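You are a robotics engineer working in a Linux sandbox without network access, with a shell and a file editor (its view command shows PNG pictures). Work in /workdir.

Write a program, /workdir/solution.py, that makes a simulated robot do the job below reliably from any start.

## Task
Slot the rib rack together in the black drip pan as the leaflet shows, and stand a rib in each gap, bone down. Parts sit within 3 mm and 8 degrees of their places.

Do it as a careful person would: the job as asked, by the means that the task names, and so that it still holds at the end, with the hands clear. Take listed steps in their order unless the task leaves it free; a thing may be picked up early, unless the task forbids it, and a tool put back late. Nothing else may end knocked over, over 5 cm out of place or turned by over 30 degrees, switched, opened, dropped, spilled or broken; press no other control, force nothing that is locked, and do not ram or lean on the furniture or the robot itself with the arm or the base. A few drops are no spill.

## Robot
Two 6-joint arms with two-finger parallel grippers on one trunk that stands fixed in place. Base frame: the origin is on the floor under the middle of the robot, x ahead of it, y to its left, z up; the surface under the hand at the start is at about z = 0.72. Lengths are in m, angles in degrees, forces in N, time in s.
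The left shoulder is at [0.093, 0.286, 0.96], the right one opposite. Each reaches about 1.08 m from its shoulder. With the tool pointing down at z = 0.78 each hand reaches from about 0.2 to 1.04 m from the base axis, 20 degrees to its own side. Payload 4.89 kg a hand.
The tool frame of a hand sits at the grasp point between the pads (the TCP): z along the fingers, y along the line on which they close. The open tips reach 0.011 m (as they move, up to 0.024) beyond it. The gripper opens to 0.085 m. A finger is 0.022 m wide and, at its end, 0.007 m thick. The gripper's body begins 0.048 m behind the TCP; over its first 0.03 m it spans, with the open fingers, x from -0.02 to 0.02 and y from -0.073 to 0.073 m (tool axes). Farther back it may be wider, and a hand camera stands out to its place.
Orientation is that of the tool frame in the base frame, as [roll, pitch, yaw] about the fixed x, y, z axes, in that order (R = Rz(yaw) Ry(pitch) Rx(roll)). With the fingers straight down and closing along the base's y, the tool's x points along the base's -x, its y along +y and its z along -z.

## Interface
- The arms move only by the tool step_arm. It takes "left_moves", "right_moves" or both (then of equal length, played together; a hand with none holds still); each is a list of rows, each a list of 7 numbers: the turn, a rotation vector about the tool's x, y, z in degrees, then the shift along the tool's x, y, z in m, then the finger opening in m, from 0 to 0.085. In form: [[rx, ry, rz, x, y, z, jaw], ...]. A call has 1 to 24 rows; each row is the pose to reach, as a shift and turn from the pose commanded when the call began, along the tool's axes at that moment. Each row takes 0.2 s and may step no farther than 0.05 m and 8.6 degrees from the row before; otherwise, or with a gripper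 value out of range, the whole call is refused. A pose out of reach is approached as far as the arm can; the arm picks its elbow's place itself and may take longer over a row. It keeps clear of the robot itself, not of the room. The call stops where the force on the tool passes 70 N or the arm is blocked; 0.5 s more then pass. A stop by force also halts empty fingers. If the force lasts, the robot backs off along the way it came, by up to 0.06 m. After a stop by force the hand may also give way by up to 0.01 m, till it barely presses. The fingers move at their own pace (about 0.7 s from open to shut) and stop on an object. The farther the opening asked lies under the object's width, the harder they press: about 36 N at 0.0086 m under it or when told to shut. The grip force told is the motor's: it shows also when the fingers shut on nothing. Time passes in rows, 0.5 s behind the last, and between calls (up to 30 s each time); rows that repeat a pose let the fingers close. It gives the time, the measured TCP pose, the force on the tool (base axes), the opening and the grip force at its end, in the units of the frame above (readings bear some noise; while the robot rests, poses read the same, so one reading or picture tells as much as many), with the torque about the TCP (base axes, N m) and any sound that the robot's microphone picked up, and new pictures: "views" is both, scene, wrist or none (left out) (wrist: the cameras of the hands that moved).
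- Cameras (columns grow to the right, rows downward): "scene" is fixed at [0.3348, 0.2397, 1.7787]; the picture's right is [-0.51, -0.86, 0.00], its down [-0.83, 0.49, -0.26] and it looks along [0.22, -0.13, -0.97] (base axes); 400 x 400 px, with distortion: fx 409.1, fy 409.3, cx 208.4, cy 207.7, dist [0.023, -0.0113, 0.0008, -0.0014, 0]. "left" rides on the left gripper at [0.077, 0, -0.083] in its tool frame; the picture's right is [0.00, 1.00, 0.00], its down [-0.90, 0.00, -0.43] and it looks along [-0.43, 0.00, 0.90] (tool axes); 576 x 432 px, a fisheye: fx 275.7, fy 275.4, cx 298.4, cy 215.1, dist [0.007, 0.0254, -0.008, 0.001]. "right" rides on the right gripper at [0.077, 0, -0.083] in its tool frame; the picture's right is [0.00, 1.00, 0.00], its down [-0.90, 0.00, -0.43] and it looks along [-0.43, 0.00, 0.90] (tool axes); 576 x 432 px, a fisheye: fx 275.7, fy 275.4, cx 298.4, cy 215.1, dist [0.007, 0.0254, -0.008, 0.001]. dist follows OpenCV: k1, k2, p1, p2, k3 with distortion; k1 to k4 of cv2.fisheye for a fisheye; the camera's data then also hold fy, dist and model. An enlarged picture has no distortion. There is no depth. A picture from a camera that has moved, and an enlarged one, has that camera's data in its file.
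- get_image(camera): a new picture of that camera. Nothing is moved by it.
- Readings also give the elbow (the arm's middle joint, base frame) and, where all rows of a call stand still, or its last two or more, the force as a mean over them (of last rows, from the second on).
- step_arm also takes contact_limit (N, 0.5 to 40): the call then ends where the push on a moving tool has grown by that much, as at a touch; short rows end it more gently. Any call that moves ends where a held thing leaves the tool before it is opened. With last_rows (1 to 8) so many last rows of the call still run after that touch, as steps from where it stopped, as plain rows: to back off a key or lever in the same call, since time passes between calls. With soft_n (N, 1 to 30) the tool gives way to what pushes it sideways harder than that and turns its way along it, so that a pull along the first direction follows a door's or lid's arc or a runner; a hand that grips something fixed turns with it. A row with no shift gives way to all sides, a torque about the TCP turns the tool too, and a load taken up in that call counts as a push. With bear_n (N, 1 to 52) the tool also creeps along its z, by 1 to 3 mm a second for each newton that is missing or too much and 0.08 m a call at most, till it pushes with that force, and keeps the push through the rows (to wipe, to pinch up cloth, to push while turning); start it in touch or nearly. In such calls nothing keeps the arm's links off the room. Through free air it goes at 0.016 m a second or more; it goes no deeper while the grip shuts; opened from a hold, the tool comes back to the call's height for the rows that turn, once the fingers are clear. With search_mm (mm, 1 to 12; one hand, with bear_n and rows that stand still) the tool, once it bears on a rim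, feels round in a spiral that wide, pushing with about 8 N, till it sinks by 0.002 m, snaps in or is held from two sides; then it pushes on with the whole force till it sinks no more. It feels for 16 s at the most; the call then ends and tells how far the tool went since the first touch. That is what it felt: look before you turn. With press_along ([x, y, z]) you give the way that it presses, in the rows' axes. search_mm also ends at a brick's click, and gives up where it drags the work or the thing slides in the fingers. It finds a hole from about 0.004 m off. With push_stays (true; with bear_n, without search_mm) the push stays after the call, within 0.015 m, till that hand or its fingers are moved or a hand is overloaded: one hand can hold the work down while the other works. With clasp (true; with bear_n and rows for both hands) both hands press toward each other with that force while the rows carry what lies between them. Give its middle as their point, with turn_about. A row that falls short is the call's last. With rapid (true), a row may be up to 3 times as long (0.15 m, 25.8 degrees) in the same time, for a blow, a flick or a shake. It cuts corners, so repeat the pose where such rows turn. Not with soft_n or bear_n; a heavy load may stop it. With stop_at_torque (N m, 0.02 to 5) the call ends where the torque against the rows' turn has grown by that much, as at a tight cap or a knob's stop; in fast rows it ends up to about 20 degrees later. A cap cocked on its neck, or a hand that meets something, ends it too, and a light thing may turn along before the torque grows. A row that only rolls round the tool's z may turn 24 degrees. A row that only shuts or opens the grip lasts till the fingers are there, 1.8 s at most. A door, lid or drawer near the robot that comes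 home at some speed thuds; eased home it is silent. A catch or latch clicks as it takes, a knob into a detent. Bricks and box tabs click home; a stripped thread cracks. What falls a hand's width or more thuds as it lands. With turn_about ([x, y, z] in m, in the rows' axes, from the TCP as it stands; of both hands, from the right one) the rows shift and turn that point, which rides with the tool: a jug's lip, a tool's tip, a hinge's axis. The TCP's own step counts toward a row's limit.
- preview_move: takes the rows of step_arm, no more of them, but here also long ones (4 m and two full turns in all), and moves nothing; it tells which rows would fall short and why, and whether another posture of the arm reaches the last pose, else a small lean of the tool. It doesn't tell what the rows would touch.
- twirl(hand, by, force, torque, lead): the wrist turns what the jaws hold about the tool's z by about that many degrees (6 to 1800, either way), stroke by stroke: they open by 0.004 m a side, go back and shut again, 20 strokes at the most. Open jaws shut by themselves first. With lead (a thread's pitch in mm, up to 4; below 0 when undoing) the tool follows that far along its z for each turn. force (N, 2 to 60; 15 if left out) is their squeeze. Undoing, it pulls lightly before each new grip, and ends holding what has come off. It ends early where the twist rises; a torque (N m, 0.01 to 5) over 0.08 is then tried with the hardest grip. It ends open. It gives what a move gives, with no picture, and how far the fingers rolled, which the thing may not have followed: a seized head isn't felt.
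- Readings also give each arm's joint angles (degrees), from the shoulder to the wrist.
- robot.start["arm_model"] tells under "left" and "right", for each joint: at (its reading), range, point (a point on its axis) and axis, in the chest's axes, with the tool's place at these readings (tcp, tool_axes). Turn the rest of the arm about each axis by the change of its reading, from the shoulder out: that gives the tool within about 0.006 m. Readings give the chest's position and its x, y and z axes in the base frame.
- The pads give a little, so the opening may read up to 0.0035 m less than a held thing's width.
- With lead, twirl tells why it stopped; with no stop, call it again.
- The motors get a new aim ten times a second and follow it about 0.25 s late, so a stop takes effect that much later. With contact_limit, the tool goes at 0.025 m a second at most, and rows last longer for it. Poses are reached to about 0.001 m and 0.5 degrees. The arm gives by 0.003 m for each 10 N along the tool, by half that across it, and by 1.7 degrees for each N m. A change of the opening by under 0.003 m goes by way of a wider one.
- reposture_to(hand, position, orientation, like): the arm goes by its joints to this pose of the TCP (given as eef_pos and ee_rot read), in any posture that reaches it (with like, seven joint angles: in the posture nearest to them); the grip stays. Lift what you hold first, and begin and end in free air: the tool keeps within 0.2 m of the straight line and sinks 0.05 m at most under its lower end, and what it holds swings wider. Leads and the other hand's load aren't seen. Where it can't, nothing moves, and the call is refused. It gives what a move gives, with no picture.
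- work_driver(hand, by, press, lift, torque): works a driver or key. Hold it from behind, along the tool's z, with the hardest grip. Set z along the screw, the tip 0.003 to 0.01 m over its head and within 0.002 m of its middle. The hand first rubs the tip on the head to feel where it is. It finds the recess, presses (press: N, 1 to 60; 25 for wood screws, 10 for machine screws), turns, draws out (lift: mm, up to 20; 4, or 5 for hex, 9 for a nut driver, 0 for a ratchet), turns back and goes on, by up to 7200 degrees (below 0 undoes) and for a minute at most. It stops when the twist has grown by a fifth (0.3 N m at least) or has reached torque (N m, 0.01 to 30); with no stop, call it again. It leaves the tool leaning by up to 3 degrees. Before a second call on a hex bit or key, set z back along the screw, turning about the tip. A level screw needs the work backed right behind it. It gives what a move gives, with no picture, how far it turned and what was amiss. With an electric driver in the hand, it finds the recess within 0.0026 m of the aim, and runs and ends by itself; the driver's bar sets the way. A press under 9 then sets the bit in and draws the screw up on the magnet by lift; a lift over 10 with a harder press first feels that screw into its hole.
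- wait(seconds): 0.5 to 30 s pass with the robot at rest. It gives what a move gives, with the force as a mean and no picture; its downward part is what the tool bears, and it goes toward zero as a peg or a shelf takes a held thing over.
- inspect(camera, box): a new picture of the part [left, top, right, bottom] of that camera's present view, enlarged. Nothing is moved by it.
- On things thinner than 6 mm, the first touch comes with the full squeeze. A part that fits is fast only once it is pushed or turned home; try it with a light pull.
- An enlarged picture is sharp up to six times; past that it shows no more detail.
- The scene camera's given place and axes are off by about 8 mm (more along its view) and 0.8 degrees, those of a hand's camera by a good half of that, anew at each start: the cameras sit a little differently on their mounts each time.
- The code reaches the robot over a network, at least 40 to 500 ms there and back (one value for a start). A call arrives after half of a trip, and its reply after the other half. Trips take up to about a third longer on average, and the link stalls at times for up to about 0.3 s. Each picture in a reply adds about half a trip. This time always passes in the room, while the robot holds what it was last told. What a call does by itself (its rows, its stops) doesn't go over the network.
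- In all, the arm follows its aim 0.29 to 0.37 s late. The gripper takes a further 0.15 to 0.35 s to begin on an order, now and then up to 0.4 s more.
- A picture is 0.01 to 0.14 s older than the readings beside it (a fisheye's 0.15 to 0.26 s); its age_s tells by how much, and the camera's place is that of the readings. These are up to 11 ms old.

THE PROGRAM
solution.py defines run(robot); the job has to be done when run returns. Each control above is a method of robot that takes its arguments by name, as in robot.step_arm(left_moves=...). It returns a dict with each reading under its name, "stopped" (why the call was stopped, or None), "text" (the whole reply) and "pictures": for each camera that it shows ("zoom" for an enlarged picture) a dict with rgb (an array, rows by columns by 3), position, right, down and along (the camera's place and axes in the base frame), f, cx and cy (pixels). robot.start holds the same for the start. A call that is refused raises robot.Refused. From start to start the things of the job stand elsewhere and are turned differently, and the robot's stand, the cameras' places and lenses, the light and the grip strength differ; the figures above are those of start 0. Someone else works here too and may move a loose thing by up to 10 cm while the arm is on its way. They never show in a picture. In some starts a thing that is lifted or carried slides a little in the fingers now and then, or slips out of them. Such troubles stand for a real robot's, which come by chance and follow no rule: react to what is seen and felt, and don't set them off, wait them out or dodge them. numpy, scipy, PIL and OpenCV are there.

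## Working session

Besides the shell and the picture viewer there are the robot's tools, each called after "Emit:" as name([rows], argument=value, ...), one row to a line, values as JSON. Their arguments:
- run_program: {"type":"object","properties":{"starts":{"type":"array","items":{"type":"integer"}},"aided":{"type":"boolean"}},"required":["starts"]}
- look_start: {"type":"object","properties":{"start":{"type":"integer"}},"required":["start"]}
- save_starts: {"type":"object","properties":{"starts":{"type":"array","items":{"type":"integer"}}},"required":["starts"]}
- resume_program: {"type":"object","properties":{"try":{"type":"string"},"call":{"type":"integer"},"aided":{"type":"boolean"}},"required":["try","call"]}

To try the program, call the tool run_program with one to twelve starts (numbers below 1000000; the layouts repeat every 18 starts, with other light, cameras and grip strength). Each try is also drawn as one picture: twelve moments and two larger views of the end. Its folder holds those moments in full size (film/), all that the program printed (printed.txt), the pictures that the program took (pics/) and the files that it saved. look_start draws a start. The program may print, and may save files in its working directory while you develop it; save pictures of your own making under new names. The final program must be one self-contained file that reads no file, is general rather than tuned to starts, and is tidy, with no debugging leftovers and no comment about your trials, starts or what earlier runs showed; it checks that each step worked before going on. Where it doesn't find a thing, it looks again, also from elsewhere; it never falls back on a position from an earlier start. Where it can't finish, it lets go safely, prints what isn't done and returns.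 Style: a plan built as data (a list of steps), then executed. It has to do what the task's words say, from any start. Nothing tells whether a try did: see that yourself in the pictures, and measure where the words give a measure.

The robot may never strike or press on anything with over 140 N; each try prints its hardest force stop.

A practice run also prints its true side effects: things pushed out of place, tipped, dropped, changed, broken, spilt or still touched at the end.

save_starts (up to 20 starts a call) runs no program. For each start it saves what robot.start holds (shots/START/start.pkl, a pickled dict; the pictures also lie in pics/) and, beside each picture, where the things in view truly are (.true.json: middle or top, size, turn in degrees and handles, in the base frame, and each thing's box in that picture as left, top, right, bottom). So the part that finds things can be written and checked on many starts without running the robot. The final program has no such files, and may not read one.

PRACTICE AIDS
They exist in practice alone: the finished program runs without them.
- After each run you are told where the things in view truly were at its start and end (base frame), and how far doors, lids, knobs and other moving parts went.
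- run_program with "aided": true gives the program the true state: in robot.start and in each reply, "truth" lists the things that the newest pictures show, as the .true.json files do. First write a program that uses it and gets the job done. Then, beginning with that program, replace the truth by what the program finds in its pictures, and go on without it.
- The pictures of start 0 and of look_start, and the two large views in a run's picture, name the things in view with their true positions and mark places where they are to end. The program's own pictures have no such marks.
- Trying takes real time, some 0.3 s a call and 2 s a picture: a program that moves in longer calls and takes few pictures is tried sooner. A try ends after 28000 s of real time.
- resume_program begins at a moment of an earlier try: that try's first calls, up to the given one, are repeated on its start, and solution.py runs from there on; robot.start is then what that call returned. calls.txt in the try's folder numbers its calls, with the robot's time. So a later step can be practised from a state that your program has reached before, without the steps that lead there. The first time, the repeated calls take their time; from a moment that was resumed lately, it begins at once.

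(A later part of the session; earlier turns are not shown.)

```bash
cd /workdir; cat src/44_ribs.py src/45_fallen.py src/50_moves.py src/55_looking.py
```

```text
# ---------------------------------------------------------------- the ribs

def rounded_block(size, radius):
    """Points on a block with round edges and corners."""
    ball = unit(lattice(*[(0, 0.42, 1)] * 3)[1:])
    corner = np.array(size) / 2 - radius + radius * ball
    return np.vstack([corner * signs for signs in lattice(*[(1, -1)] * 3)])


RIB_BODY = rounded_block((0.1195, 0.0365, 0.0495), 0.0095)
BONE = shift(z=-0.014)


def refine_rib(rib, views, covers=(), freedom=LEVEL, reaches=(0.008, 0.004, 0.002, 0.0012)):
    def response(view, rows, scale):
        red = pixel_values(view.redness, rows)
        change = np.linalg.norm(step_across(pixel_values(view.colour, rows)), axis=-1)
        inside, outside = np.roll(red, 5, axis=1), np.roll(red, -5, axis=1)
        return change / 40 * ramp(inside, 0.3, 0.5) * ramp(inside - outside, 0.03, 0.25)

    def lines(view, pose):
        points, directions = silhouette(view, pose, RIB_BODY, 0.003)
        shown = ~hidden(view, carry(pose, points), [Thing("bone", pose @ BONE)])
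        return points[shown], directions[shown]

    return fit_outline(rib, views, lines, response, freedom, reaches, covers)


def bone_evidence(pose, views):
    """How much more meat the end faces show over their middle than under it: over 0 if the bone is at -z."""
    total, weights = 0.0, 0.3
    for view, end in product(views, (1, -1)):
        facing = unit(carry(inverse(pose), view.eye) - (0.06 * end, 0, 0))[0] * end
        over, under = (carry(pose, lattice([0.06 * end], (-0.006, 0, 0.006), [z])) for z in (0.013, -0.013))
        weight = ramp(facing, 0.25, 0.6) * view.sample(view.open_area, np.vstack([over, under])).min()
        total += weight * (view.sample(view.meatiness, over).mean() - view.sample(view.meatiness, under).mean())
        weights += weight
    return total / weights


def come_to_rest(pose):
    """A rib's pose, made level if it is nearly so."""
    level = levelled(pose)
    square = min((level @ turn("x", roll) for roll in (0, 90, 180, 270)), key=lambda other: apart(other, pose)[1])
    return square if apart(square, pose)[1] < 7 else pose


def find_ribs(views, centre, half, covers=()):
    """The ribs that lie within `half` of a centre, whichever way up."""
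    guesses = []
    for foot in (0.002, SEAT_FOOT["rib"]):
        grid, values, seen = plan_view(views, "meatiness", TABLE + foot + 0.034, centre, half)
        score, yaw = match_rectangle(grid, values, seen, (0.118, 0.04), np.arange(-90, 90, 6), 0.02, 0.012)
        for cell in peaks(score, 0.3, 0.02)[:8]:
            flat = shift(*grid[cell][:2], TABLE + foot) @ turn("z", yaw[cell])
            guesses += [raised(flat, 0.026), raised(flat, 0.019) @ turn("x", 90)]
    ribs = []
    for _ in range(2):
        fits = []
        for guess in guesses:
            near = best_views(views, guess[:3, 3], 6)
            others = [rib for rib in ribs if np.linalg.norm(rib.place - guess[:3, 3]) > 0.03]
            if len(near) > 1:
                pose, share, count = refine_rib(Thing("rib", guess), near, [*covers, *others], FREE,
                                                (0.012, 0.007, 0.004, 0.002))
                fits.append((share * (count > 60), pose, near))
        ribs = []
        for share, pose, near in sorted(fits, key=lambda fit: -fit[0]):
            rib = Thing("rib", come_to_rest(pose))
            if share > 0.58 and all(box_distance(pose[:3, 3], other) > 0.008 for other in ribs):
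                upright = tilt(rib.pose) < 45
                if bone_evidence(rib.pose, near) < (-0.15 if upright else 0):
                    rib.pose = rib.pose @ turn("x", 180)
                ribs.append(rib)
        guesses = [rib.pose for rib in ribs]
    return ribs
# ---------------------------------------------------------------- plates that have fallen

def plate_corners(kind):
    half, _, top = np.array(SIZE[kind]) / 2
    cut = CHAMFER[kind]
    one_end = np.array([(half, 0, -top), (half, 0, top - cut - 1e-4), (half - cut, 0, top)])
    return np.vstack([one_end, one_end[::-1] * [-1, 1, 1]])


def edge_share(points, directions, views, shown=None):
    """For each row of points, how much of it lies on edges in the pictures."""
    total = count = 0.0
    for number, view in enumerate(views):
        strength, weight = view.edges(points, directions)
        weight = weight if shown is None else weight * shown[number]
        total, count = total + (strength * weight).sum(axis=-1), count + weight.sum(axis=-1)
    return total / np.maximum(count, 0.4 * len(views) * points.shape[-2])


def straight_edges(view, centre, half):
    """The long straight edges of a picture, each as two points on a level plane."""
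    cell = 0.0008
    xs, ys = (c + np.arange(-half, half, cell) for c in centre[:2])
    grid = np.stack([*np.meshgrid(xs, ys), np.full((len(ys), len(xs)), TABLE + 0.03)], axis=-1)
    ends = [np.zeros((0, 2, 2))]
    for channel in np.moveaxis(view.sample(view.shade, grid), 2, 0)[::2]:
        found = cv2.createLineSegmentDetector(scale=0.6).detect(np.uint8(np.clip(105 * channel - 337, 0, 255)))[0]
        ends += [] if found is None else [found.reshape(-1, 2, 2)]
    ends = grid[0, 0] + cell * np.pad(np.vstack(ends), [(0, 0), (0, 0), (0, 1)])
    long = np.linalg.norm(ends[:, 1] - ends[:, 0], axis=1) > 0.035
    return ends[long & (view.sample(view.open_area, ends.mean(axis=1)) > 0.5)]


def level_lines(views, centre, half):
    """The nearly level lines in the room on which edges of several pictures agree, the clearest first."""
    found = [np.zeros((0, 2, 3))]
    for (a, ours), (b, theirs) in combinations([(view, straight_edges(view, centre, half)) for view in views], 2):
        normals = unit(np.cross(theirs[:, 0] - b.eye, theirs[:, 1] - b.eye))
        rays = ours - a.eye
        with np.errstate(all="ignore"):
            lines = a.eye + rays * ((normals @ (b.eye - a.eye))[:, None, None]
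                                    / np.einsum("nk,mek->nme", normals, rays))[..., None]
            span = lines[..., 1, :] - lines[..., 0, :]
            likely = ((np.abs(lines[..., 2] - TABLE - 0.055) < 0.06).all(axis=-1) & (np.abs(unit(span)[..., 2]) < 0.3)
                      & (np.linalg.norm(lines.mean(axis=2) - theirs.mean(axis=1)[:, None], axis=-1) < 0.07))
        found.append(lines[likely])
    lines = np.vstack(found)
    spans = lines[:, 1:] - lines[:, :1]
    scores = edge_share(lines[:, :1] + np.linspace(0, 1, 10)[:, None] * spans, unit(spans), views)
    scores += np.minimum(np.linalg.norm(spans[:, 0], axis=1), 0.08)
    kept = np.zeros((0, 2, 3))
    for line in lines[np.argsort(-scores)[:min((scores > 0.5).sum(), 4000)]]:
        aside = np.linalg.norm(np.cross(line - kept[:, :1], unit(kept[:, 1:] - kept[:, :1])), axis=-1).max(axis=1)
        if not ((aside < 0.004) & (np.linalg.norm((line - kept).mean(axis=1), axis=1) < 0.03)).any():
            kept = np.vstack([kept, line[None]])
    return kept[:120]


def outline_scores(kind, poses, views, covers=(), spacing=0.008):
    """For each pose of a plate, how well its outline lies on edges while no edge crosses its face."""
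    ring, size = plate_corners(kind), np.array(SIZE[kind])
    face = lattice(np.linspace(-0.42, 0.42, 6), [0], np.linspace(-0.2, 0.2, 5) + 0.05 * np.sign(CHAMFER[kind] - 0.01)) * size
    long_sides = along_lines(ring[[2, 5]], ring[[3, 0]], 2 * spacing)
    ends = along_lines(ring[[0, 1, 3, 4]], ring[[1, 2, 4, 5]], spacing)
    total = 0.0
    for weight, (points, directions) in ((0.5, long_sides), (0.5, ends), (-0.5, (face, np.tile((1.0, 0, 0), (len(face), 1))))):
        turned = poses[:, :3, :3].transpose(0, 2, 1)
        world = points @ turned + poses[:, None, :3, 3]
        shown = [~hidden(view, world.reshape(-1, 3), covers).reshape(world.shape[:2]) for view in views]
        total = total + weight * edge_share(world, directions @ turned, views, shown)
    return total


def refine_fallen(plate, views, covers=(), reaches=(0.004, 0.0025, 0.0015)):
    body = np.vstack([plate_corners(plate.kind) + (0, side, 0) for side in (-0.0012, 0.0012)])

    def response(view, rows, scale):
        return np.linalg.norm(step_across(pixel_values(view.shade, rows)), axis=-1) / 0.3

    return fit_outline(plate, views, lambda view, pose: silhouette(view, pose, body, 0.003), response, FREE,
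                       reaches, covers)


def find_fallen(kind, views, centre, half, known):
    """The poses in which a plate may lie, whichever way, apart from the known things; with a score, the best first."""
    length, _, height = SIZE[kind]
    guesses = []
    for (start, end), edge in product(level_lines(views, centre, half), (1, -1)):
        way, play = unit(end - start), max(length - np.linalg.norm(end - start), 0) / 2 + 0.006
        line = shift(*(start + end) / 2) @ turn("z", np.degrees(np.arctan2(way[1], way[0]))) @ turn(
            "y", -np.degrees(np.arcsin(way[2])))
        poses = np.array([line @ turn("x", roll) @ shift(z=-edge * height / 2) for roll in range(-110, 111, 4)])
        poses = poses[poses[:, 2, 3] - np.abs(poses[:, 2, 2]) * height / 2 > TABLE - 0.004]
        if not len(poses):
            continue
        for pose in poses[np.argsort(-outline_scores(kind, poses, views, spacing=0.012))[:2]]:
            slid = np.array([pose @ shift(along) for along in np.arange(-play, play, 0.002)])
            scores = outline_scores(kind, slid, views, spacing=0.012)
            guesses.append((scores.max(), slid[scores.argmax()]))
    found = []
    for _, pose in sorted(guesses, key=lambda guess: -guess[0]):
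        if len(found) < 25 and not any(same_place(pose, other) for other in [thing.pose for thing in known] + [f[2] for f in found]):
            fitted = refine_fallen(Thing(kind, pose), views, known)[0]
            found.append((outline_scores(kind, fitted[None], views, known, 0.004)[0], fitted, pose))
    return sorted([(s, p) for s, p, _ in found if not any(same_place(p, thing.pose) for thing in known)], key=lambda f: -f[0])


def same_place(a, b):
    return np.linalg.norm(a[:3, 3] - b[:3, 3]) < 0.005 and a[:3, 2] @ b[:3, 2] > 0.98
# ---------------------------------------------------------------- getting about

CARRY_FOOT = TABLE + 0.115
SHRUB_CORNER = np.array([-0.23, 0.452])


def clearance(tool, opening, things):
    """The least distance of a hand from the things and the table."""
    points = carry(tool, hand_points(opening))
    near = [thing for thing in things if box_distance(tool[:3, 3], thing) < 0.2]
    return min([box_distance(points, thing).min() for thing in near] + [points[:, 2].min() - TABLE])


class Mover:
    """Moves the hands about the table, clear of the shrub, the leaflet and each other."""

    def __init__(self, robot):
        self.hands = {side: Hand(robot, side) for side in ("right", "left")}
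        self.shrub = self.leaflet = None

    def other(self, hand):
        return self.hands["left" if hand.side == "right" else "right"]

    def room(self, hand, tool):
        """Free space between an arm and the shrub at the table's left end."""
        if self.shrub is None:
            return 1.0
        elbow, joint, side, _ = hand.limb(tool)
        share = np.linspace(0, 1, 15)[:, None]
        points = np.vstack([elbow + share * (joint - elbow) - 0.007 * side, joint + 0.02 * side, tool[:3, 3]])
        radius = np.r_[0.062 - 0.016 * share[:, 0] ** 2, 0.043, 0.075]
        short = self.shrub - points[:, :2]
        return (np.linalg.norm(np.maximum(short, 0), axis=1) + np.minimum(short.max(axis=1), 0) - radius).min()

    def allows(self, hand, tool):
        return hand.reaches(tool) and self.room(hand, tool) > 0

    def within_reach(self, hand, tool):
        """The nearest pose with the same orientation that the arm can take with room to spare."""
        home = unit((hand.base - tool[:3, 3]) * [1, 1, 0])
        tall = [self.leaflet] if self.leaflet else []
        for distance, way in product(np.arange(0, 0.4, 0.02), (home, [0, -1, 0], [-1, 0, 0])):
            moved = shift(*(distance * np.array(way))) @ tool
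            if (hand.limb(moved)[3] < hand.STRETCH - 0.01 and self.room(hand, moved) > 0.02
                    and clearance(moved, 0.085, tall) > 0.03):
                return moved
        return PARKED[hand.side]

    def route(self, hand, goal):
        """Poses that lead to the goal by the shortest of a few ways that keep off the shrub and the leaflet."""
        start, escape = hand.aim, []
        if self.room(hand, start) < -0.004:
            start = self.within_reach(hand, start)
            escape = [start]

        def margins(pose):
            sheet = clearance(pose, hand.jaw, [self.leaflet]) if self.leaflet else 1.0
            return np.array([self.room(hand, pose), sheet, hand.STRETCH + 0.03 - hand.limb(pose)[3]])

        wanted = np.minimum(np.minimum(margins(start), margins(goal)), 0.025) - 0.002
        asides = [shift(0, -0.1), shift(-0.08, -0.16), shift(-0.12, 0)]
        ways = [[]] + [[aside @ end] for aside in asides for end in (goal, start)]
        ways += [[one @ start, other @ goal] for one, other in product(asides, asides)]

        def shortfall(vias):
            path = [start, *vias, goal]
            poses = [between(a, b, share) for a, b in zip(path, path[1:]) for share in np.linspace(0.08, 1, 12)]
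            return max(max((wanted - margins(pose)).max() for pose in poses), 0)

        best = next((vias for vias in ways if shortfall(vias) == 0), None)
        return [*escape, *(min(ways, key=shortfall) if best is None else best), goal]

    def go(self, hand, goal, settle=0):
        """Goes to a pose in the free air over the table; after a stop, once more from a little higher."""
        for _ in range(2):
            if not hand.move(*self.route(hand, goal), settle=settle):
                return
            if hand.load and not hand.holds(hand.load):
                return
            hand.move(raised(hand.aim, 0.03))
        raise Trouble(f"the {hand.side} hand's way is blocked")

    def travel(self, hand, goal, settle=2):
        self.park(self.other(hand))
        self.go(hand, goal, settle)

    def park(self, hand):
        if not hand.parked:
            self.go(hand, PARKED[hand.side])

    def nearer_hand(self, point):
        tool = shift(point[0], point[1], TABLE + 0.2) @ downward()
        return min(self.hands.values(),
                   key=lambda hand: apart(self.within_reach(hand, tool), tool)[0] + 0.03 * hand.parked)

    def view_from(self, hand, point, distance, yaw=0, pitch=0, roll=0):
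        """A picture of a point, taken from that distance or from as near as the arm can."""
        tool = downward(yaw, pitch, roll)
        tool[:3, 3] = point - tool[:3, :3] @ (distance * unit(np.array([-0.25, 0, 0.97])) + CAMERA)
        tool[2, 3] = max(tool[2, 3], TABLE + (0.25 if hand.load else 0.16))
        if not hand.load:
            hand.jaw = 0.085
        self.travel(hand, self.within_reach(hand, tool))
        return hand.look()
# ---------------------------------------------------------------- looking round

# Each hand's first views: the spot (ahead, outward), its distance, and the hand's yaw, pitch and roll.
SURVEY = ((-0.02, 0.02, 0.33, 0, 0, 0), (0.03, 0.09, 0.25, -80, 0, 0), (0.08, 0.04, 0.38, -35, 30, 0),
          (-0.08, -0.06, 0.25, 0, 0, 24), (0.0, -0.08, 0.38, 70, 0, 0), (-0.04, 0.1, 0.28, 10, 10, -22))
# The leans from which a spot is studied, three at a time.
GLANCES = ((0, 0, 0), (0, 28, 14), (0, 8, -22), (50, 10, 0), (-50, 10, 0), (0, 30, -12), (20, 0, 20), (0, 18, 0),
           (-30, 0, -14))
# Spots around the pan from which the whole table is seen.
SPOTS = ((0.0, -0.28), (0.16, -0.25), (0.12, 0.0), (-0.12, -0.05), (0.0, 0.22))


class Watcher(Mover):
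    """Knows where the things are. `stock` holds the plates in the stand, `rack` those that are fitted."""

    def __init__(self, robot):
        super().__init__(robot)
        self.first_views = [hand.view(robot.start, side) for side, hand in self.hands.items()]
        self.pan = self.stand = None
        self.pan_dragged = False
        self.stock, self.ribs, self.rack = [], [], []

    def seat(self, step):
        height = SEAT_FOOT[step.part] + (SIZE[step.part][2] - SIZE["pan"][2]) / 2
        return self.pan.pose @ shift(step.across, step.along, height) @ turn("z", 90 * (step.part == "rail"))

    def things(self, but=None):
        fitted = [Thing(step.part, self.seat(step)) for step in self.rack]
        known = [self.pan, self.stand, self.leaflet, *self.stock, *self.ribs, *fitted]
        return [thing for thing in known if thing and thing is not but]

    def covers(self, but=None):
        """The things that may hide another's outline."""
        loads = [Thing(hand.load.kind, hand.measured @ inverse(hand.held)) for hand in self.hands.values() if hand.load]
        return [thing for thing in self.things(but) + loads if thing.kind in ("rail", "divider", "rib")]

    def study(self, point, round_number=0, distance=0.26, hand=None):
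        """Three views of a spot; each round takes them from other sides."""
        hand = hand or self.nearer_hand(point)
        first = 3 * (round_number % 3)
        return [self.view_from(hand, np.array(point), distance, *lean) for lean in GLANCES[first:first + 3]]

    def survey(self, _step):
        self.pan, score = find_pan(self.first_views)
        for y in (-0.1, -0.3, 0.05):
            if score < 0.35:
                self.pan, score = find_pan(self.study((0.68, y, TABLE), 0, 0.4, self.hands["right"]))
        if score < 0.35:
            raise Trouble("the pan is not to be seen")
        self.shrub = self.pan.place[:2] + SHRUB_CORNER
        views = []
        for nearer in (0.0, 0.04):
            for side, middle in (("right", -0.14), ("left", 0.02)):
                hand = self.hands[side]
                for ahead, out, distance, yaw, pitch, roll in SURVEY:
                    spot = self.pan.place + (ahead - nearer, middle + out * hand.outward, 0)
                    views.append(self.view_from(hand, spot, distance + nearer, yaw * hand.outward, pitch, roll))
            marks = calibrate(views)
            if len(marks) > 400:
                break
        else:
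            raise Trouble("the cameras do not agree with each other")
        self.leaflet = find_leaflet(marks, self.pan)
        self.locate_pan(views)
        self.ribs = find_ribs(views, self.pan.place + (0.03, -0.08, 0), (0.3, 0.45))
        self.stand = find_stand(views[-6:], self.pan.place + (0, 0.25, 0))[0]
        self.locate_plates(0)

    def locate_pan(self, views, hand=None):
        for round_number in range(4):
            if round_number or not views:
                views = self.study(self.pan.place, round_number, 0.33, hand)
            pan, score = find_pan(views)
            pan.pose, share, count = fit_pan(pan, views, self.covers())
            if score > 0.3 and share > 0.68 - 0.03 * round_number and count > 100:
                self.pan, self.pan_dragged = pan, False
                return
        raise Trouble("the pan is not to be seen")

    def check_pan(self, view):
        """Follows the pan if it has crept, and finds it anew if it has been moved."""
        pose, share, count = refine_pan(self.pan, [view], [self.stand, *self.covers()])
        if share > 0.68 and count > 50 and apart(self.pan.pose, pose)[0] < 0.002:
            self.pan.pose = between(self.pan.pose, pose, 0.4 * share ** 2)
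        else:
            self.locate_pan([], view.hand)

    def locate_plates(self, round_number):
        hand = self.nearer_hand(self.stand.place)
        yaw, pitch, roll = GLANCES[round_number % len(GLANCES)]
        views = [self.view_from(hand, carry(self.stand.pose, spot), 0.25, yaw, pitch + more, roll)
                 for spot, more in (((-0.02, -0.04, 0.02), 0), ((0.03, 0.04, 0.03), 20), ((-0.04, 0.05, 0.03), 0))]
        stand, share = find_stand(views, self.stand.place)
        if share > 0.4:
            self.stand = stand
        self.stock = find_plates(views, self.stand) if share > 0.4 else []

    def locate_ribs(self, point, round_number=0):
        """Finds anew the ribs that lie around a point."""
        views = self.study((point[0], point[1], TABLE + 0.04), round_number)
        kept = [rib for rib in self.ribs if np.abs(rib.place - point)[:2].max() > 0.13]
        plates = [thing for thing in self.covers() if thing.kind != "rib"]
        found = find_ribs(views, point, (0.2, 0.2), plates)
        self.ribs = found + [rib for rib in kept if all(box_distance(rib.place, new) > 0.008 for new in found)]

    def confirm(self, thing, views):
        """Fits a thing where it is thought to be. Returns how far off that was, or None if it is not there."""
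        if thing.kind == "rib":
            pose, share, count = refine_rib(thing, views, self.covers(thing))
            seen = share > 0.62 and count > 30
        else:
            pose, share = refine_plate(thing, views)
            seen = share > 0.45
        if not seen:
            return None
        off, thing.pose = apart(thing.pose, pose)[0], pose
        return off
```

```bash
cd /workdir; cat src/57_grips.py src/60_handling.py src/65_job.py src/70_plan.py
```

```text
# ---------------------------------------------------------------- choosing a grip

# The ways in which a part may be gripped: lean along and across it, place along it, depth, opening.
GRIPS = {
    "rail": dict(pitch=(0, 12, -12, 24), roll=(0,), offset=(0, 0.015, -0.015, 0.03, -0.03), depth=(0.018, 0.014),
                 opening=(0.018,)),
    "divider": dict(pitch=(0, 15, 30, 38, 45), roll=(0,), offset=(0, -0.012, -0.024), depth=(0.028, 0.022),
                    opening=(0.02,)),
    "rib": dict(pitch=(0, 15, -15, 28, -28), roll=(0,), offset=(0, 0.02, -0.02), depth=(0.016, 0.013),
                opening=(0.06, 0.052, 0.046)),
    "far rib": dict(pitch=(0, 15, -15, 28, -28), roll=(0, 10, -10, 18, -18, 25, -25), offset=(0, 0.02, -0.02),
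                    depth=(0.032, 0.026), opening=(0.07, 0.06, 0.052)),
}


@dataclass
class Grip:
    """`local` is the tool in the thing's frame; `reverse` says that the thing is set down end for end."""

    hand: Hand
    local: np.ndarray
    opening: float
    reverse: bool
    cost: float


def grip_pose(size, pitch, roll, offset, depth):
    """The tool in a thing's frame, with its lowest finger corner `depth` under the thing's top."""
    lean = downward(0, pitch, roll)
    tips = carry(lean, lattice((-0.011, 0.011), (-size[1] / 2, size[1] / 2), [tip_reach(size[1])]))
    return shift(offset - 0.012 * lean[0, 2], -0.012 * lean[1, 2], size[2] / 2 - depth - tips[:, 2].min()) @ lean


def half_height(thing, pose=None):
    return np.abs((thing.pose if pose is None else pose)[2, :3]) @ thing.size / 2


def lift_to_carry(thing, pose=None):
    """How far a thing has to rise to pass over everything on the table."""
    height = (thing.pose if pose is None else pose)[2, 3]
    return max(CARRY_FOOT - height + half_height(thing, pose), 0.05)


def choose_grip(mover, thing, goal, others, ways=None):
    """The plainest grip with which an arm can both take the thing and set it down at the goal, or None."""
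    ways = GRIPS[ways or thing.kind]
    options = sorted(((pitch / 25) ** 2 + abs(roll) / 7 + abs(offset) / 0.015 + (ways["depth"][0] - depth) / 0.006
                      + (ways["opening"][0] - opening) / 0.012 + 0.1 * (pitch < 0), pitch, roll, offset, depth, opening)
                     for pitch, roll, offset, depth, opening in product(*ways.values()))
    rises, best = (lift_to_carry(thing), lift_to_carry(thing, goal)), None
    for cost, pitch, roll, offset, depth, opening in options:
        if best and cost >= best.cost:
            break
        plain = grip_pose(thing.size, pitch, roll, offset, depth)
        for hand, half_turn, reverse in product(mover.hands.values(), (0, 180), (False, True)):
            local = turn("z", half_turn) @ plain
            take, put = thing.pose @ local, goal @ turn("z", 180 * reverse) @ local
            poses = [take, put, raised(take, rises[0]), raised(put, rises[1])]
            if max(abs(heading(take)), abs(heading(put))) > 125 or not all(mover.allows(hand, p) for p in poses):
                continue
            room = min(mover.room(hand, pose) for pose in poses)
            gap = min(clearance(take, opening, others), clearance(put, thing.size[1] + 0.004, others) + 0.003)
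            total = (cost + max(0.02 - room, 0) / 0.015 + max(0.004 - gap, 0) / 0.001 + 3 * (gap < 0)
                     + (abs(heading(take)) + abs(heading(put))) / 400 + 0.3 * hand.parked)
            if best is None or total < best.cost:
                best = Grip(hand, local, opening, reverse, total)
    return best


def squared(found, planned):
    """The planned hold of a thing, moved and leaned in the pads' plane to where the tool was found."""
    error = untwist(inverse(planned) @ found)
    return planned @ twist(error * [1, 0, 1, 0, 1, 0])
# ---------------------------------------------------------------- taking and setting down

class Dropped(Exception):
    """A part has left the fingers on the way, over this place."""

    def __init__(self, place):
        super().__init__()
        self.place = place


class Handler(Watcher):
    """Takes, carries and sets down the parts. A hand's `held` is its tool in the frame of its `load`."""

    def forget(self, thing):
        self.stock = [other for other in self.stock if other is not thing]
        self.ribs = [other for other in self.ribs if other is not thing]

    def take(self, thing, grip):
        """Looks at the thing from ever nearer, grips it and lifts it. Returns whether it is in the hand."""
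        hand, views = grip.hand, []
        over = raised(thing.pose @ grip.local, lift_to_carry(thing) - 0.02)
        hand.jaw = max(grip.opening, 0.05)
        for pose in [self.within_reach(hand, shift(y=-0.09) @ over)] * (thing.kind != "rib") + [over]:
            self.travel(hand, pose)
            views.append(hand.look())
        off = self.confirm(thing, views)
        if off is not None and off < 0.012:
            hand.jaw = grip.opening
            hand.move(raised(thing.pose @ grip.local, 0.04), settle=2)
            off = self.confirm(thing, views + [hand.look()])
            if off is not None and off < 0.004 and self.close_on(hand, thing, grip):
                return True
            hand.move(raised(hand.aim, over[2, 3] - hand.aim[2, 3]))
        if off is None:
            self.forget(thing)
        return False

    def close_on(self, hand, thing, grip):
        tool = thing.pose @ grip.local
        hand.move(raised(tool, 0.034))
        if hand.move(tool, step=0.005, contact_limit=6):
            return False
        hand.held = grip.local
        hand.set_jaw(max(thing.size[1] - 0.012, 0))
        if not hand.holds(thing):
            hand.set_jaw(grip.opening)
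            return False
        # The pads centre the thing and square it to themselves; along them it stays where it was.
        hand.held = turn("z", 180 * grip.reverse) @ squared(inverse(thing.pose) @ hand.measured, grip.local)
        hand.load, rise = thing, lift_to_carry(thing)
        thing.pose = thing.pose @ turn("z", 180 * grip.reverse)
        self.forget(thing)
        hand.move(raised(hand.aim, 0.02), step=0.01)
        self.carry(hand, raised(tool, rise))
        return True

    def check_hold(self, hand):
        if not hand.holds(hand.load):
            hand.load = None
            raise Dropped(hand.measured[:3, 3])

    def carry(self, hand, goal, settle=0):
        self.check_hold(hand)
        self.travel(hand, goal, settle)
        self.check_hold(hand)

    def follow_slide(self, hand, view):
        """Notes how a rib has slid between the pads."""
        rib = Thing("rib", hand.measured @ inverse(hand.held))
        pose, share, count = refine_rib(rib, [view], (), (0.01, 0, 0.01, 0, 0.08, 0), (0.012, 0.006, 0.003, 0.0015))
        if share > 0.6 and count > 30:
            hand.held = inverse(pose) @ hand.measured

    def lower(self, hand, step):
        """Brings the held part over its seat and lowers it till it touches. Returns the tool's pose for the seat."""
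        part = hand.load
        self.carry(hand, raised(self.seat(step) @ hand.held, lift_to_carry(part, self.seat(step))), settle=2)
        view = hand.look()
        if part.kind == "rib":
            self.follow_slide(hand, view)
        self.check_pan(view)
        goal = self.seat(step) @ hand.held
        self.carry(hand, raised(goal, lift_to_carry(part, self.seat(step))))
        self.carry(hand, raised(goal, ENTRY[part.kind] + 0.018))
        if not hand.move(raised(goal, NARROWS[part.kind] + 0.004), step=0.004, contact_limit=5):
            over = hand.trimmed(raised(goal, NARROWS[part.kind] + 0.003))
            hand.move(over, hand.trimmed(raised(goal, -0.002)), step=0.003, contact_limit=5)
        return goal

    def work_in(self, hand, goal, width):
        """Presses a plate that has caught on a rim and feels for its slot. Returns how far it stays short."""
        def short():
            return hand.measured[2, 3] - goal[2, 3]

        for spiral in (0, width, width, width):
            before = short()
            if before < 0.0025 or not hand.holds(hand.load):
                break
            hand.bear_down(spiral)
            self.pan_dragged = self.pan_dragged or spiral > 0
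            if spiral and before - short() < 0.002:
                break
        return short()

    def let_go(self, hand):
        width, hand.load = hand.load.size[np.abs(hand.held[:3, 1]).argmax()], None
        hand.set_jaw(width + (0.004 if width > 0.01 else 0.009))
        hand.move(raised(hand.aim, 0.036), step=0.012)

    def set_down(self, hand, place):
        """Lowers the held thing onto this place and lets go."""
        thing, goal = hand.load, place @ hand.held
        self.carry(hand, raised(goal, lift_to_carry(thing, place)))
        self.carry(hand, raised(goal, 0.03))
        hand.move(raised(goal, -0.012), step=0.004, contact_limit=5)
        self.let_go(hand)
        hand.move(raised(hand.aim, 0.05))
        thing.pose = place

    def feel_height(self, hand, step):
        """Presses lightly on a plate. Returns how far its top stands over where it belongs, or None."""
        seat, size = self.seat(step), SIZE[step.part]
        choices = [seat @ turn("z", half) @ grip_pose(size, pitch, 0, 0.014 * (step.part == "rail"), 0)
                   for pitch in (0, 15, 30) for half in (0, 180)]
        tool = min(choices, key=lambda pose: (abs(heading(pose) - heading(hand.aim)) > 60) + (not hand.reaches(pose)))
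        hand.jaw = 0.0
        hand.move(raised(hand.aim, 0.012), raised(tool, max(hand.aim[2, 3] - tool[2, 3], 0.03)), settle=2)
        touched = hand.move(raised(tool, -0.005), step=0.003, contact_limit=6)
        height = hand.measured[2, 3] - tool[2, 3]
        hand.move(raised(tool, 0.085))
        return height if touched else None

    def slide_nearer(self, plate):
        """Pushes a divider along its groove to the stand's near end."""
        way = carry(inverse(self.stand.pose), plate.place)[0] + 0.08
        others = self.things()
        for pitch, yaw, beyond, hand in product((28, 38, 48), (90, 65, 45), (0.08, 0.09), self.hands.values()):
            tool = plate.pose @ shift(beyond, 0, -0.002) @ downward(yaw - 180, -pitch) @ shift(z=-FINGER_TIP)
            end = shift(*(-(way + beyond - 0.07) * plate.pose[:3, 0])) @ tool
            if (all(self.allows(hand, raised(pose, rise)) for pose in (tool, end) for rise in (0, 0.08))
                    and clearance(tool, 0, others) > 0.004):
                break
        else:
            raise Trouble("no arm reaches a divider")
        hand.jaw = 0.0
        self.travel(hand, raised(tool, 0.08))
        hand.move(raised(tool, 0.045))
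        if not hand.move(tool, step=0.005, contact_limit=6):
            hand.move(end, step=0.005, contact_limit=6)
        back = shift(*(0.006 * plate.pose[:3, 0])) @ hand.aim
        hand.move(back, raised(back, 0.08))
# ---------------------------------------------------------------- the steps

TRIES = 10


def gaps():
    return [step for step in PLAN if step.part == "rib"]


class Job(Handler):
    def __init__(self, robot):
        super().__init__(robot)
        self.free_spots = []

    def fit_plate(self, step):
        plate = None
        for attempt in range(TRIES):
            plate = plate or self.next_plate(step, attempt)
            if plate is None:
                continue
            grip = choose_grip(self, plate, self.seat(step), self.things(but=plate))
            in_stand = plate in self.stock
            try:
                if grip and self.take(plate, grip):
                    height = self.insert(grip.hand, step)
                    if height is not None and abs(height) < 0.0015:
                        self.rack.append(step)
                        return
                    plate = None if height is None else Thing(step.part, raised(self.seat(step), height))
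                elif in_stand:
                    plate = None
            except Dropped:
                plate = None
                self.view_drop()
        raise Trouble(f"a {step.part} could not be fitted")

    def view_drop(self):
        for point in (self.stand.place, self.pan.place + (0, 0.1, 0)):
            self.study(point, 0)
            self.study(point, 1)

    def next_plate(self, step, attempt):
        """The plate of this kind that is next in the stand and within reach, or None if that needs another try."""
        plates = [plate for plate in self.stock if plate.kind == step.part]
        if plates:
            plate = min(plates, key=lambda plate: carry(inverse(self.stand.pose), plate.place) @ (0.1, 1, 0))
            if choose_grip(self, plate, self.seat(step), self.things(but=plate)):
                return plate
            self.slide_nearer(plate)
        self.locate_plates(0 if plates else attempt)
        return None

    def insert(self, hand, step):
        """Slots the held plate in and lets go. Returns how far its top then stands over where it belongs."""
        for width in (4, 7, 10):
            if self.work_in(hand, self.lower(hand, step), width) < ENTRY[step.part] - 0.004:
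                self.let_go(hand)
                if self.pan_dragged:
                    hand.move(raised(hand.aim, 0.05))
                    self.locate_pan([], hand)
                return self.feel_height(hand, step)
            self.carry(hand, raised(hand.aim, 0.06))
            self.locate_pan([], hand)
        raise Trouble(f"a {step.part} does not go in")

    def rib_in(self, step):
        """The rib that stands upright in this step's gap, or None."""
        for rib in self.ribs:
            along, across, over = np.abs(carry(inverse(self.seat(step)), rib.place))
            if along < 0.05 and across < 0.02 and over < 0.008 and tilt(rib.pose) < 10:
                return rib
        return None

    def sits_well(self, step, play):
        rib = self.rib_in(step)
        if rib is None:
            return False
        angle = apart(levelled(rib.pose), self.seat(step))[1]
        return np.linalg.norm((rib.place - self.seat(step)[:3, 3])[:2]) < play and min(angle, 180 - angle) < 4

    def stand_rib(self, step):
        for attempt in range(TRIES):
            if self.sits_well(step, 0.0019 + 0.0001 * attempt):
                return
            try:
                self.bring_rib(self.rib_in(step) or self.next_rib(step, attempt), step, attempt)
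            except Dropped as drop:
                self.locate_ribs(drop.place)
        raise Trouble("a rib could not be stood in its gap")

    def next_rib(self, step, attempt):
        """The loose rib that is easiest to take; if none is known, one more spot of the table is searched."""
        standing = [self.rib_in(other) for other in gaps()]
        loose = [rib for rib in self.ribs if rib not in standing]
        if not loose:
            self.locate_ribs(self.pan.place + (*SPOTS[attempt % len(SPOTS)], 0), attempt // len(SPOTS))
            return None

        def effort(rib):
            grip = tilt(rib.pose) < 10 and choose_grip(self, rib, self.seat(step), self.things(but=rib))
            return grip.cost if grip else 50 + tilt(rib.pose)

        return min(loose, key=effort)

    def bring_rib(self, rib, step, attempt):
        if rib is None:
            return
        place, others = rib.pose, self.things(but=rib)
        if tilt(place) > 10:
            self.locate_ribs(rib.place, attempt)
            return
        grip = choose_grip(self, rib, self.seat(step), others)
        if grip is None or grip.cost > 12:
            self.fetch_nearer(rib, others)
        elif self.take(rib, grip):
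            if place[2, 3] < TABLE + 0.04:
                self.free_spots.append(place)
            self.lower(grip.hand, step)
            self.let_go(grip.hand)
            self.check_rib(grip.hand, step)
        elif rib not in self.ribs:
            self.locate_ribs(rib.place, attempt)

    def fetch_nearer(self, rib, others):
        """Moves a rib that cannot be taken straight to its gap to a spot from which an earlier one was."""
        plans = [(choose_grip(self, rib, spot, others, "far rib"), spot) for spot in self.free_spots
                 if all(box_distance(spot[:3, 3], other) > 0.03 for other in others if other.kind == "rib")]
        plans = [plan for plan in plans if plan[0]]
        if not plans:
            raise Trouble("no arm reaches a rib")
        grip, spot = min(plans, key=lambda plan: plan[0].cost)
        if self.take(rib, grip):
            self.set_down(grip.hand, spot)
            self.locate_ribs(spot[:3, 3])
        elif rib not in self.ribs:
            self.locate_ribs(rib.place)

    def check_rib(self, hand, step):
        """Looks at the rib that was just set down, and at its neighbours."""
        hand.jaw = 0.085
        hand.move(raised(hand.aim, 0.06), settle=2)
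        view, rib = hand.look(), Thing("rib", self.seat(step))
        self.ribs.append(rib)
        self.check_pan(view)
        if self.confirm(rib, [view]) is None:
            self.locate_ribs(rib.place)

    def count_ribs(self, _step):
        """Looks at the ribs from nearby, and searches the table if any is missing."""
        studied = []
        for rib in list(self.ribs):
            if all(np.abs(rib.place - spot).max() > 0.11 for spot in studied):
                group = [other.place for other in self.ribs if np.abs(other.place - rib.place).max() < 0.22]
                middle = (np.min(group, axis=0) + np.max(group, axis=0)) / 2
                studied.append(np.clip(middle, rib.place - 0.11, rib.place + 0.11))
                self.locate_ribs(studied[-1])
        for spot in SPOTS:
            if len(self.ribs) < len(gaps()):
                self.locate_ribs(self.pan.place + (*spot, 0), 1)

    def inspect(self, _step):
        """Looks over the ribs till all stand well, and sets right any that a later one has nudged."""
        for round_number in range(5):
            views = self.study(self.pan.place + (0, 0, 0.05), 0, 0.25)
            self.locate_pan(views)
            for step in gaps():
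                rib = self.rib_in(step)
                if rib is None or self.confirm(rib, views) is None:
                    self.locate_ribs(self.seat(step)[:3, 3], 1)
            amiss = [step for step in gaps() if not self.sits_well(step, 0.0022 + 0.0002 * round_number)]
            if not amiss:
                return
            for step in amiss:
                self.stand_rib(step)
        raise Trouble("the ribs do not stay in the middle of their gaps")

    def withdraw(self, _step=None):
        """Puts back what a hand still holds, and parks the hands."""
        for hand in sorted(self.hands.values(), key=lambda hand: hand.parked):
            if hand.load:
                with suppress(Dropped):
                    self.set_down(hand, hand.load.pose)
            hand.jaw = 0.085 if hand.aim[2, 3] > CARRY_FOOT + 0.03 else hand.jaw
            hand.move(raised(hand.aim, max(CARRY_FOOT + 0.06 - hand.aim[2, 3], 0)))
            self.park(hand)
# ---------------------------------------------------------------- the plan

@dataclass(frozen=True)
class Step:
    """One step of the job: the method of Job that does it, and the part with its place in the pan."""

    name: str
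    action: str
    part: str = ""
    across: float = 0.0
    along: float = 0.0


PLAN = [
    Step("finding the pan, the plates and the ribs", "survey"),
    *[Step(f"rail {n} in its clips", "fit_plate", "rail", across=across)
      for n, across in enumerate((0.035, -0.035), 1)],
    *[Step(f"divider {n} across the rails", "fit_plate", "divider", along=along)
      for n, along in enumerate((0.11, 0.055, 0.0, -0.055, -0.11), 1)],
    Step("a close look at the ribs", "count_ribs"),
    *[Step(f"a rib in gap {n}", "stand_rib", "rib", along=along)
      for n, along in enumerate((0.0825, 0.0275, -0.0275, -0.0825), 1)],
    Step("the last look at the ribs", "inspect"),
    Step("hands clear", "withdraw"),
]


def run(robot):
    job = Job(robot)
    for number, step in enumerate(PLAN):
        try:
            getattr(job, step.action)(step)
        except (Trouble, robot.Refused) as reason:
            print(f"Stopped: {reason}. Not done: {'; '.join(left.name for left in PLAN[number:])}.")
            with suppress(Trouble, robot.Refused):
                job.withdraw()
            return
```

```bash
cd /workdir; cat dev/build.py dev/slip.py dev/collect.py dev/spy.py dev/cases.py dev/t.py dev/ds.py dev/offline.py dev/drops.py
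```

```text
import sys,glob
parts=[open(f).read().rstrip('\n') for f in sorted(glob.glob('/workdir/src/[0-9]*.py'))]
src='\n\n\n'.join(parts)+'\n'
open('/workdir/dev/prog.py','w').write(src)
for extra in sys.argv[1:]: src+='\n\n'+open(f'/workdir/dev/{extra}.py').read()
open('/workdir/solution.py','w').write(src)
compile(src,'solution','exec'); print(len(src.split('\n')),'lines')
# ---- dev only: lets go of chosen parts at a random moment of their way
class _Slip:
    rng=None; plan={}; picks=0; left=None
_play=Hand.play
def _slipping(self,poses,**o):
    if self.load is None or _Slip.left is None or o: return _play(self,poses,**o)
    if _Slip.left>=len(poses): _Slip.left-=len(poses); return _play(self,poses,**o)
    n,_Slip.left=_Slip.left,None; back=inverse(self.aim); part=poses[:min(n+4,24)]; n=min(n,len(part)-1)
    rows=[[*map(float,np.degrees(c[3:])),*map(float,c[:3]),float(self.jaw if k<n else min(self.width+0.012,0.085))] for k,c in enumerate(untwist(back@p) for p in part)]
    self.reply=self.robot.step_arm(**{self.side+'_moves':rows})
    self.reply=self.robot.step_arm(**{self.side+'_moves':[[0,0,0,0,0,0,float(self.jaw)]]})
    self.aim,self.readings=self.measured,0; _note('SLIP',self.load.kind,self.aim.copy())
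    return 'the held thing left the tool'
Hand.play=_slipping
_close_on=Handler.close_on
def _arming(self,hand,thing,grip):
    _Slip.left=_Slip.plan.get(_Slip.picks); _Slip.picks+=1
    return _close_on(self,hand,thing,grip)
Handler.close_on=_arming
# ---- dev only: drop parts and photograph them
def _shots(job,drop,home):
    p=drop.place+np.clip(home-drop.place,-0.06,0.06); p[2]=TABLE+0.03
    job.view_drop=None
    def view_drop(): job.study(p,0,0.28); job.study(p,1,0.28)
    view_drop()
def _collect(robot):
    rng=np.random.default_rng(int(abs(robot.start['pictures']['left']['cx'])*1e4+robot.start['pictures']['left']['rgb'].sum())); job=Job(robot); job.survey(None)
    plates=[s for s in PLAN if s.action=='fit_plate']
    k=int(rng.integers(0,6)) if rng.random()<0.6 else 7
    for s in plates[:k]: job.fit_plate(s)
    def drop(thing,s):
        grip=choose_grip(job,thing,job.seat(s),job.things(but=thing)); home=thing.place.copy()
        if not grip: return job.forget(thing)
        n=3+int(apart(thing.pose,job.seat(s))[0]/0.04)+4+(8 if s.part!='divider' else 0)
        _Slip.plan={_Slip.picks:int(rng.integers(1,n))}
        try:
            if job.take(thing,grip):
                job.carry(grip.hand,raised(job.seat(s)@grip.hand.held,lift_to_carry(thing,job.seat(s))))
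                _Slip.left=0; job.carry(grip.hand,raised(grip.hand.aim,-0.02))
        except Dropped as d: _shots(job,d,home)
    for s in plates[k:k+3]:
        p=job.next_plate(s,0) or job.next_plate(s,0)
        if p: drop(p,s)
    if k==7:
        job.count_ribs(None); j=int(rng.integers(0,3))
        for s in gaps()[:j]: job.stand_rib(s)
        for s,rib in zip(gaps()[j:],[r for r in job.ribs if r.place[2]<0.77]): drop(rib,s)
    job.withdraw()
_run=_collect
# ---- dev only: logging proxy
import pickle as _pk, sys as _sys, traceback as _tb
_K={'long slotted rail':'rail','divider plate':'divider','rubbed beef rib':'rib','black drip pan':'pan','grooved plate stand':'stand'}
class _Spy:
    log=[]; truth=[]; clock=0; n=0
    def __init__(s,r): s._r=r; s.start=r.start; s.Refused=r.Refused; s._keep('start',{},r.start)
    def _keep(s,name,kw,o):
        _Spy.clock=o.get('clock',_Spy.clock); _Spy.truth=[t for t in o.get('truth',[]) if t['name'] in _K]
        f=_sys._getframe(2); st=[]
        while f is not None and len(st)<14: st.append(f.f_code.co_name); f=f.f_back
        d={k:v for k,v in o.items() if k not in('pictures','truth','arm_model','text')}
        d.update(call=_Spy.n,name=name,stack=st,truth=[{k:v for k,v in t.items() if k!='box'} for t in _Spy.truth],pics=list(o.get('pictures',{})),kw={k:(v if 'moves' not in k else (len(v),v[-1])) for k,v in kw.items()})
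        d['notes']=[l for l in o.get('text','').split('\n') if any(w in l for w in('leant','sound','left the','short','reach','heard'))]
        if 'bear_n' in kw: d['text']=o.get('text','')
        _Spy.log.append(d); _Spy.n+=1
    def __getattr__(s,name):
        def call(**kw):
            o=getattr(s._r,name)(**kw); s._keep(name,kw,o); return o
        return call
def _note(*a): _Spy.log.append(dict(note=a,clock=_Spy.clock,call=_Spy.n-1))
def _watch(owner,name,show):
    f=getattr(owner,name) if owner else globals()[name]
    def g(*a,**k):
        try: r=f(*a,**k)
        except Exception as e: _note(name,'raised',repr(e)); raise
        _note(name,*show(r,*a)); return r
    if owner: setattr(owner,name,g)
    else: globals()[name]=g
_run=run
def run(robot):
    try: _run(_Spy(robot))
    except Exception: _note('crash',_tb.format_exc()); print(_tb.format_exc()[-200:])
    finally: _pk.dump(_Spy.log,open('log.pkl','wb'))
_watch(Handler,'lower',lambda r,s,h,st:(st.name,r.copy(),h.measured[:3,3]-r[:3,3]))
_watch(Handler,'work_in',lambda r,s,h,g,w:(w,r))
_watch(Handler,'feel_height',lambda r,s,h,st:(st.name,r))
_watch(Handler,'take',lambda r,s,t,g:(t.kind,g.hand.side,r,t.pose.copy(),g.cost,g.local.copy()))
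_watch(Handler,'slide_nearer',lambda r,s,t:(t.pose.copy(),))
_watch(Handler,'set_down',lambda r,s,h,p:(p.copy(),))
_watch(Watcher,'confirm',lambda r,s,t,v:(t.kind,r,t.pose.copy()))
_watch(Watcher,'locate_pan',lambda r,s,*a:(s.pan.pose.copy(),))
_watch(Watcher,'check_pan',lambda r,s,*a:(s.pan.pose.copy(),))
_watch(Watcher,'locate_plates',lambda r,s,*a:(s.stand.pose.copy(),''.join(p.kind[0] for p in s.stock)))
_watch(Watcher,'locate_ribs',lambda r,s,*a:(len(s.ribs),[(*np.round(x.place,3).tolist(),round(tilt(x.pose))) for x in s.ribs]))
_watch(Watcher,'survey',lambda r,s,*a:(len(s.ribs),s.leaflet and s.leaflet.pose.copy()))
_watch(None,'calibrate',lambda r,v:(len(r),_pk.dump({x.hand.side:x.hand.mount for x in v},open('mount.pkl','wb'))))
from ds import *
PL=[('018_start75',196,'divider',(0.737,0.101,0.743)),('018_start76',243,'divider',(0.64,0.232,0.742)),('018_start80',172,'divider',(0.785,0.292,0.765)),('018_start80',237,'divider',(0.628,0.002,0.737)),
('018_start81',46,'rail',(0.734,-0.018,0.744)),('018_start81',71,'rail',(0.724,-0.21,0.751)),('018_start87',167,'divider',(0.697,0.043,0.791)),('018_start87',192,'divider',(0.699,-0.034,0.761))]
_R={}
def R(n):
    if n not in _R: _R[n]=runs(n)[0]
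    return _R[n]
def after(n,c,k=6):
    r=R(n); return [r.view(i) for i in [i for i in r.items if i[0]['call']>c][:k]]
from cases import *
ims=[]
for n,c,k,p in PL:
    V=after(n,c); p=np.array(p); T=[t for v in V for t in v.truth]; known=[]
    for t in T:
        if t.kind in('rail','divider','stand') and t.tilt<8 and np.linalg.norm(t.place-p)>0.012 and not any(np.linalg.norm(t.place-o.place)<0.01 for o in known): known.append(t)
    t0=time.time(); F=find_fallen(k,V,p+(0.02,-0.03,0),0.2,known)
    print(n,c,f'{time.time()-t0:.0f}s',*[f"| {s:.2f} {np.round(1000*(q[:3,3]-p)).astype(int)} t{tilt(q):.0f}" for s,q in F[:3]])
    ring=plate_corners(k); P=along_lines(ring,np.roll(ring,-1,0),0.004)[0]
    for v in V[:3]: ims.append(crop(v,shift(*p),0.15 if k=='rail' else 0.1,260,[(carry(F[0][1],P),(255,0,0))]))
sheet(ims,6)
import sys,os,json,glob,pickle,importlib,time
sys.path.insert(0,'/workdir/dev')
import subprocess
parts=[open(f).read().rstrip('\n') for f in sorted(glob.glob('/workdir/src/[0-9]*.py'))]
open('/workdir/dev/prog.py','w').write('\n\n\n'.join(parts)+'\n')
from prog import *
import prog
from PIL import Image
np.set_printoptions(suppress=True,precision=2,linewidth=200)
K={'long slotted rail':'rail','divider plate':'divider','rubbed beef rib':'rib','black drip pan':'pan','grooved plate stand':'stand'}
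class H:
    def __init__(s,side): s.side=side; s.mount=np.eye(4); s.load=None
def things(T):
    out=[]
    for t in T:
        if t['name'] not in K: continue
        k=K[t['name']]; x=Thing(k,shift(*t['centre'])@turn('z',(t['yaw']+(90 if k in('pan','stand') else 0)+90)%180-90)); x.tilt=t['tilt']; out.append(x)
    return out
class Run:
    def __init__(s,name,cal=True):
        s.dir=glob.glob(f'/workdir/runs/{name}')[0] if not name.startswith('/') else name; s.name=os.path.basename(s.dir)
        s.log=pickle.load(open(s.dir+'/log.pkl','rb')); s.hands={k:H(k) for k in('left','right')}; s.items=[]; last=None
        for e in s.log:
            if 'note' in e: continue
            if 'left_eef_pos' in e: last=e
            for p in e['pics']:
                side=p if p!='zoom' else e['kw']['camera']
                if side in s.hands: s.items.append((e,last,p,side))
        s.files={}
        for p in('left','right','zoom'):
            fs=sorted(glob.glob(f'{s.dir}/pics/*_{p}.png'),key=lambda f:int(os.path.basename(f).split('_')[0])); its=[i for i in s.items if i[2]==p]
            if len(fs)!=len(its): print('count',s.name,p,len(fs),len(its))
            for f,i in zip(fs,its): s.files[i[0]['call'],p]=f[:-4]
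        s.items=[i for i in s.items if (i[0]['call'],i[2]) in s.files]
        f=s.dir+'/mount.pkl'
        if cal and os.path.exists(f):
            for k,m in pickle.load(open(f,'rb')).items(): s.hands[k].mount=m
    def view(s,item):
        e,last,p,side=item; f=s.files[e['call'],p]
        d=json.load(open(f+'.json')); d['rgb']=np.array(Image.open(f+'.png').convert('RGB'))
        T=shift(*last[side+'_eef_pos']); T[:3,:3]=Rotation.from_euler('xyz',last[side+'_ee_rot'],degrees=True).as_matrix()
        v=View(s.hands[side],d,T,last[side+'_width']); v.call=e['call']; v.truth=things(e['truth']); v.stack=e['stack']; v.run=s
        v.get=lambda k:[t for t in v.truth if t.kind==k]
        return v
    def views(s,*words,no=()): return [s.view(i) for i in s.items if all(w in i[0]['stack'] for w in words) and not any(w in i[0]['stack'] for w in no)]
    def start(s): return [s.view(i) for i in s.items if i[0]['call']==0]
    def at(s,c): return [s.view(i) for i in s.items if i[0]['call']==c][0]
def runs(*pats,**k): return [Run(d,**k) for p in (pats or ('013_*','014_*')) for d in sorted(glob.glob('/workdir/runs/'+p)) if os.path.exists(d+'/log.pkl')]
def sheet(ims,cols,f='/tmp/m1.png'):
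    ims=[np.dstack([i]*3) if i.ndim==2 else i for i in ims]; h=max(i.shape[0] for i in ims); w=max(i.shape[1] for i in ims)
    W=np.zeros((h*((len(ims)+cols-1)//cols),w*cols,3),np.uint8)
    for k,i in enumerate(ims): W[(k//cols)*h:(k//cols)*h+i.shape[0],(k%cols)*w:(k%cols)*w+i.shape[1]]=np.clip(i,0,255)
    Image.fromarray(W).save(f)
def shot(i):
    from reach import truth
    st=pickle.load(open(f'/workdir/shots/{i}/start.pkl','rb')); out=[]
    for side in('left','right'):
        T=shift(*st[side+'_eef_pos']); T[:3,:3]=Rotation.from_euler('xyz',st[side+'_ee_rot'],degrees=True).as_matrix()
        v=View(H(side),st['pictures'][side],T,0.085); v.truth=things([t for t in truth(i) if 'centre' in t]); v.get=lambda k,v=v:[t for t in v.truth if t.kind==k]; out.append(v)
    return out
def crop(v,pose,half=0.095,n=420,lines=(),img=None):
    c=pose[:3,3]; z=unit(c-v.eye); x=unit(pose[:3,0]-z*(z@pose[:3,0])); y=np.cross(z,x); g=np.linspace(-half,half,n)
    W=c+g[None,:,None]*x+g[:,None,None]*y
    im=np.ascontiguousarray(np.clip(v.sample(v.rgb if img is None else img,W),0,255).astype(np.uint8))
    if im.ndim==2: im=np.dstack([im]*3)
    for P,col in lines:
        r=P-v.eye; r=r/(r@z)[:,None]*np.linalg.norm(c-v.eye)+v.eye-c
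        for a,b in zip(r@x,r@y): cv2.circle(im,(int(round((a+half)/2/half*(n-1))),int(round((b+half)/2/half*(n-1)))),1,col,-1)
    return im
from ds import *
from reach import truth
class R: pass
def job(i):
    r=R(); r.start=pickle.load(open(f'/workdir/shots/{i}/start.pkl','rb')); j=Job(r)
    T=things([t for t in truth(i) if 'centre' in t]); g=lambda k:[t for t in T if t.kind==k]
    j.pan=(g('pan') or [find_pan(j.first_views)[0]])[0]; j.stand=(g('stand') or [None])[0]; j.ribs=g('rib'); j.shrub=j.pan.place[:2]+SHRUB_CORNER
    j.leaflet=Thing('leaflet',shift(j.pan.place[0]+0.24,j.pan.place[1],TABLE)@turn('z',90)@turn('x',20)@shift(0,-0.04,0.14))
    j.rack=[s for s in PLAN if s.part in('rail','divider')]
    return j
if __name__=='__main__':
  for rolls in ((0,8,-8),(0,)):
    GRIPS['rib']['roll']=rolls
    for i in range(18):
        j=job(i); out=[]; loose=list(j.ribs)
        for st in gaps():
            gs=[(choose_grip(j,r,j.seat(st),j.things(but=r)),r) for r in loose]
            if not gs: break
            g,r=min(gs,key=lambda x:x[0].cost if x[0] else 99); loose.remove(r)
            out.append(f"{g.hand.side[0]}{g.cost:.1f}" if g else 'none'+str(r.place[:2])); r.pose=j.seat(st)
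        print(i,j.pan.place[:2],*out)
from lg import *
import os
pat=sys.argv[1]
for d in sorted(glob.glob(f'/workdir/runs/{pat}')):
    log=L(os.path.basename(d)); out=[]
    calls=[e for e in log if 'note' not in e]
    for i,e in enumerate(log):
        slip='note' in e and e['note'][0]=='SLIP'; real='note' not in e and e.get('stopped') and 'left the' in e['stopped']
        if slip or real:
            c=e['call']; before={(t['name'],tuple(np.round(t['centre'],3))) for k in range(max(c-25,0),c-1) for t in calls[k]['truth']}
            later=calls[min(c+8,len(calls)-1)]['truth']
            new=[(t['name'].split()[-1][:4] if 'div' not in t['name'] else 'div',t['centre'],t['yaw'],t['tilt']) for t in later if not any(n==t['name'] and np.linalg.norm(np.subtract(p,t['centre']))<0.004 for n,p in before)]
            print(os.path.basename(d)[9:],c,'REAL' if real else '',e['note'][2][:2,3] if slip else '',*new)
```

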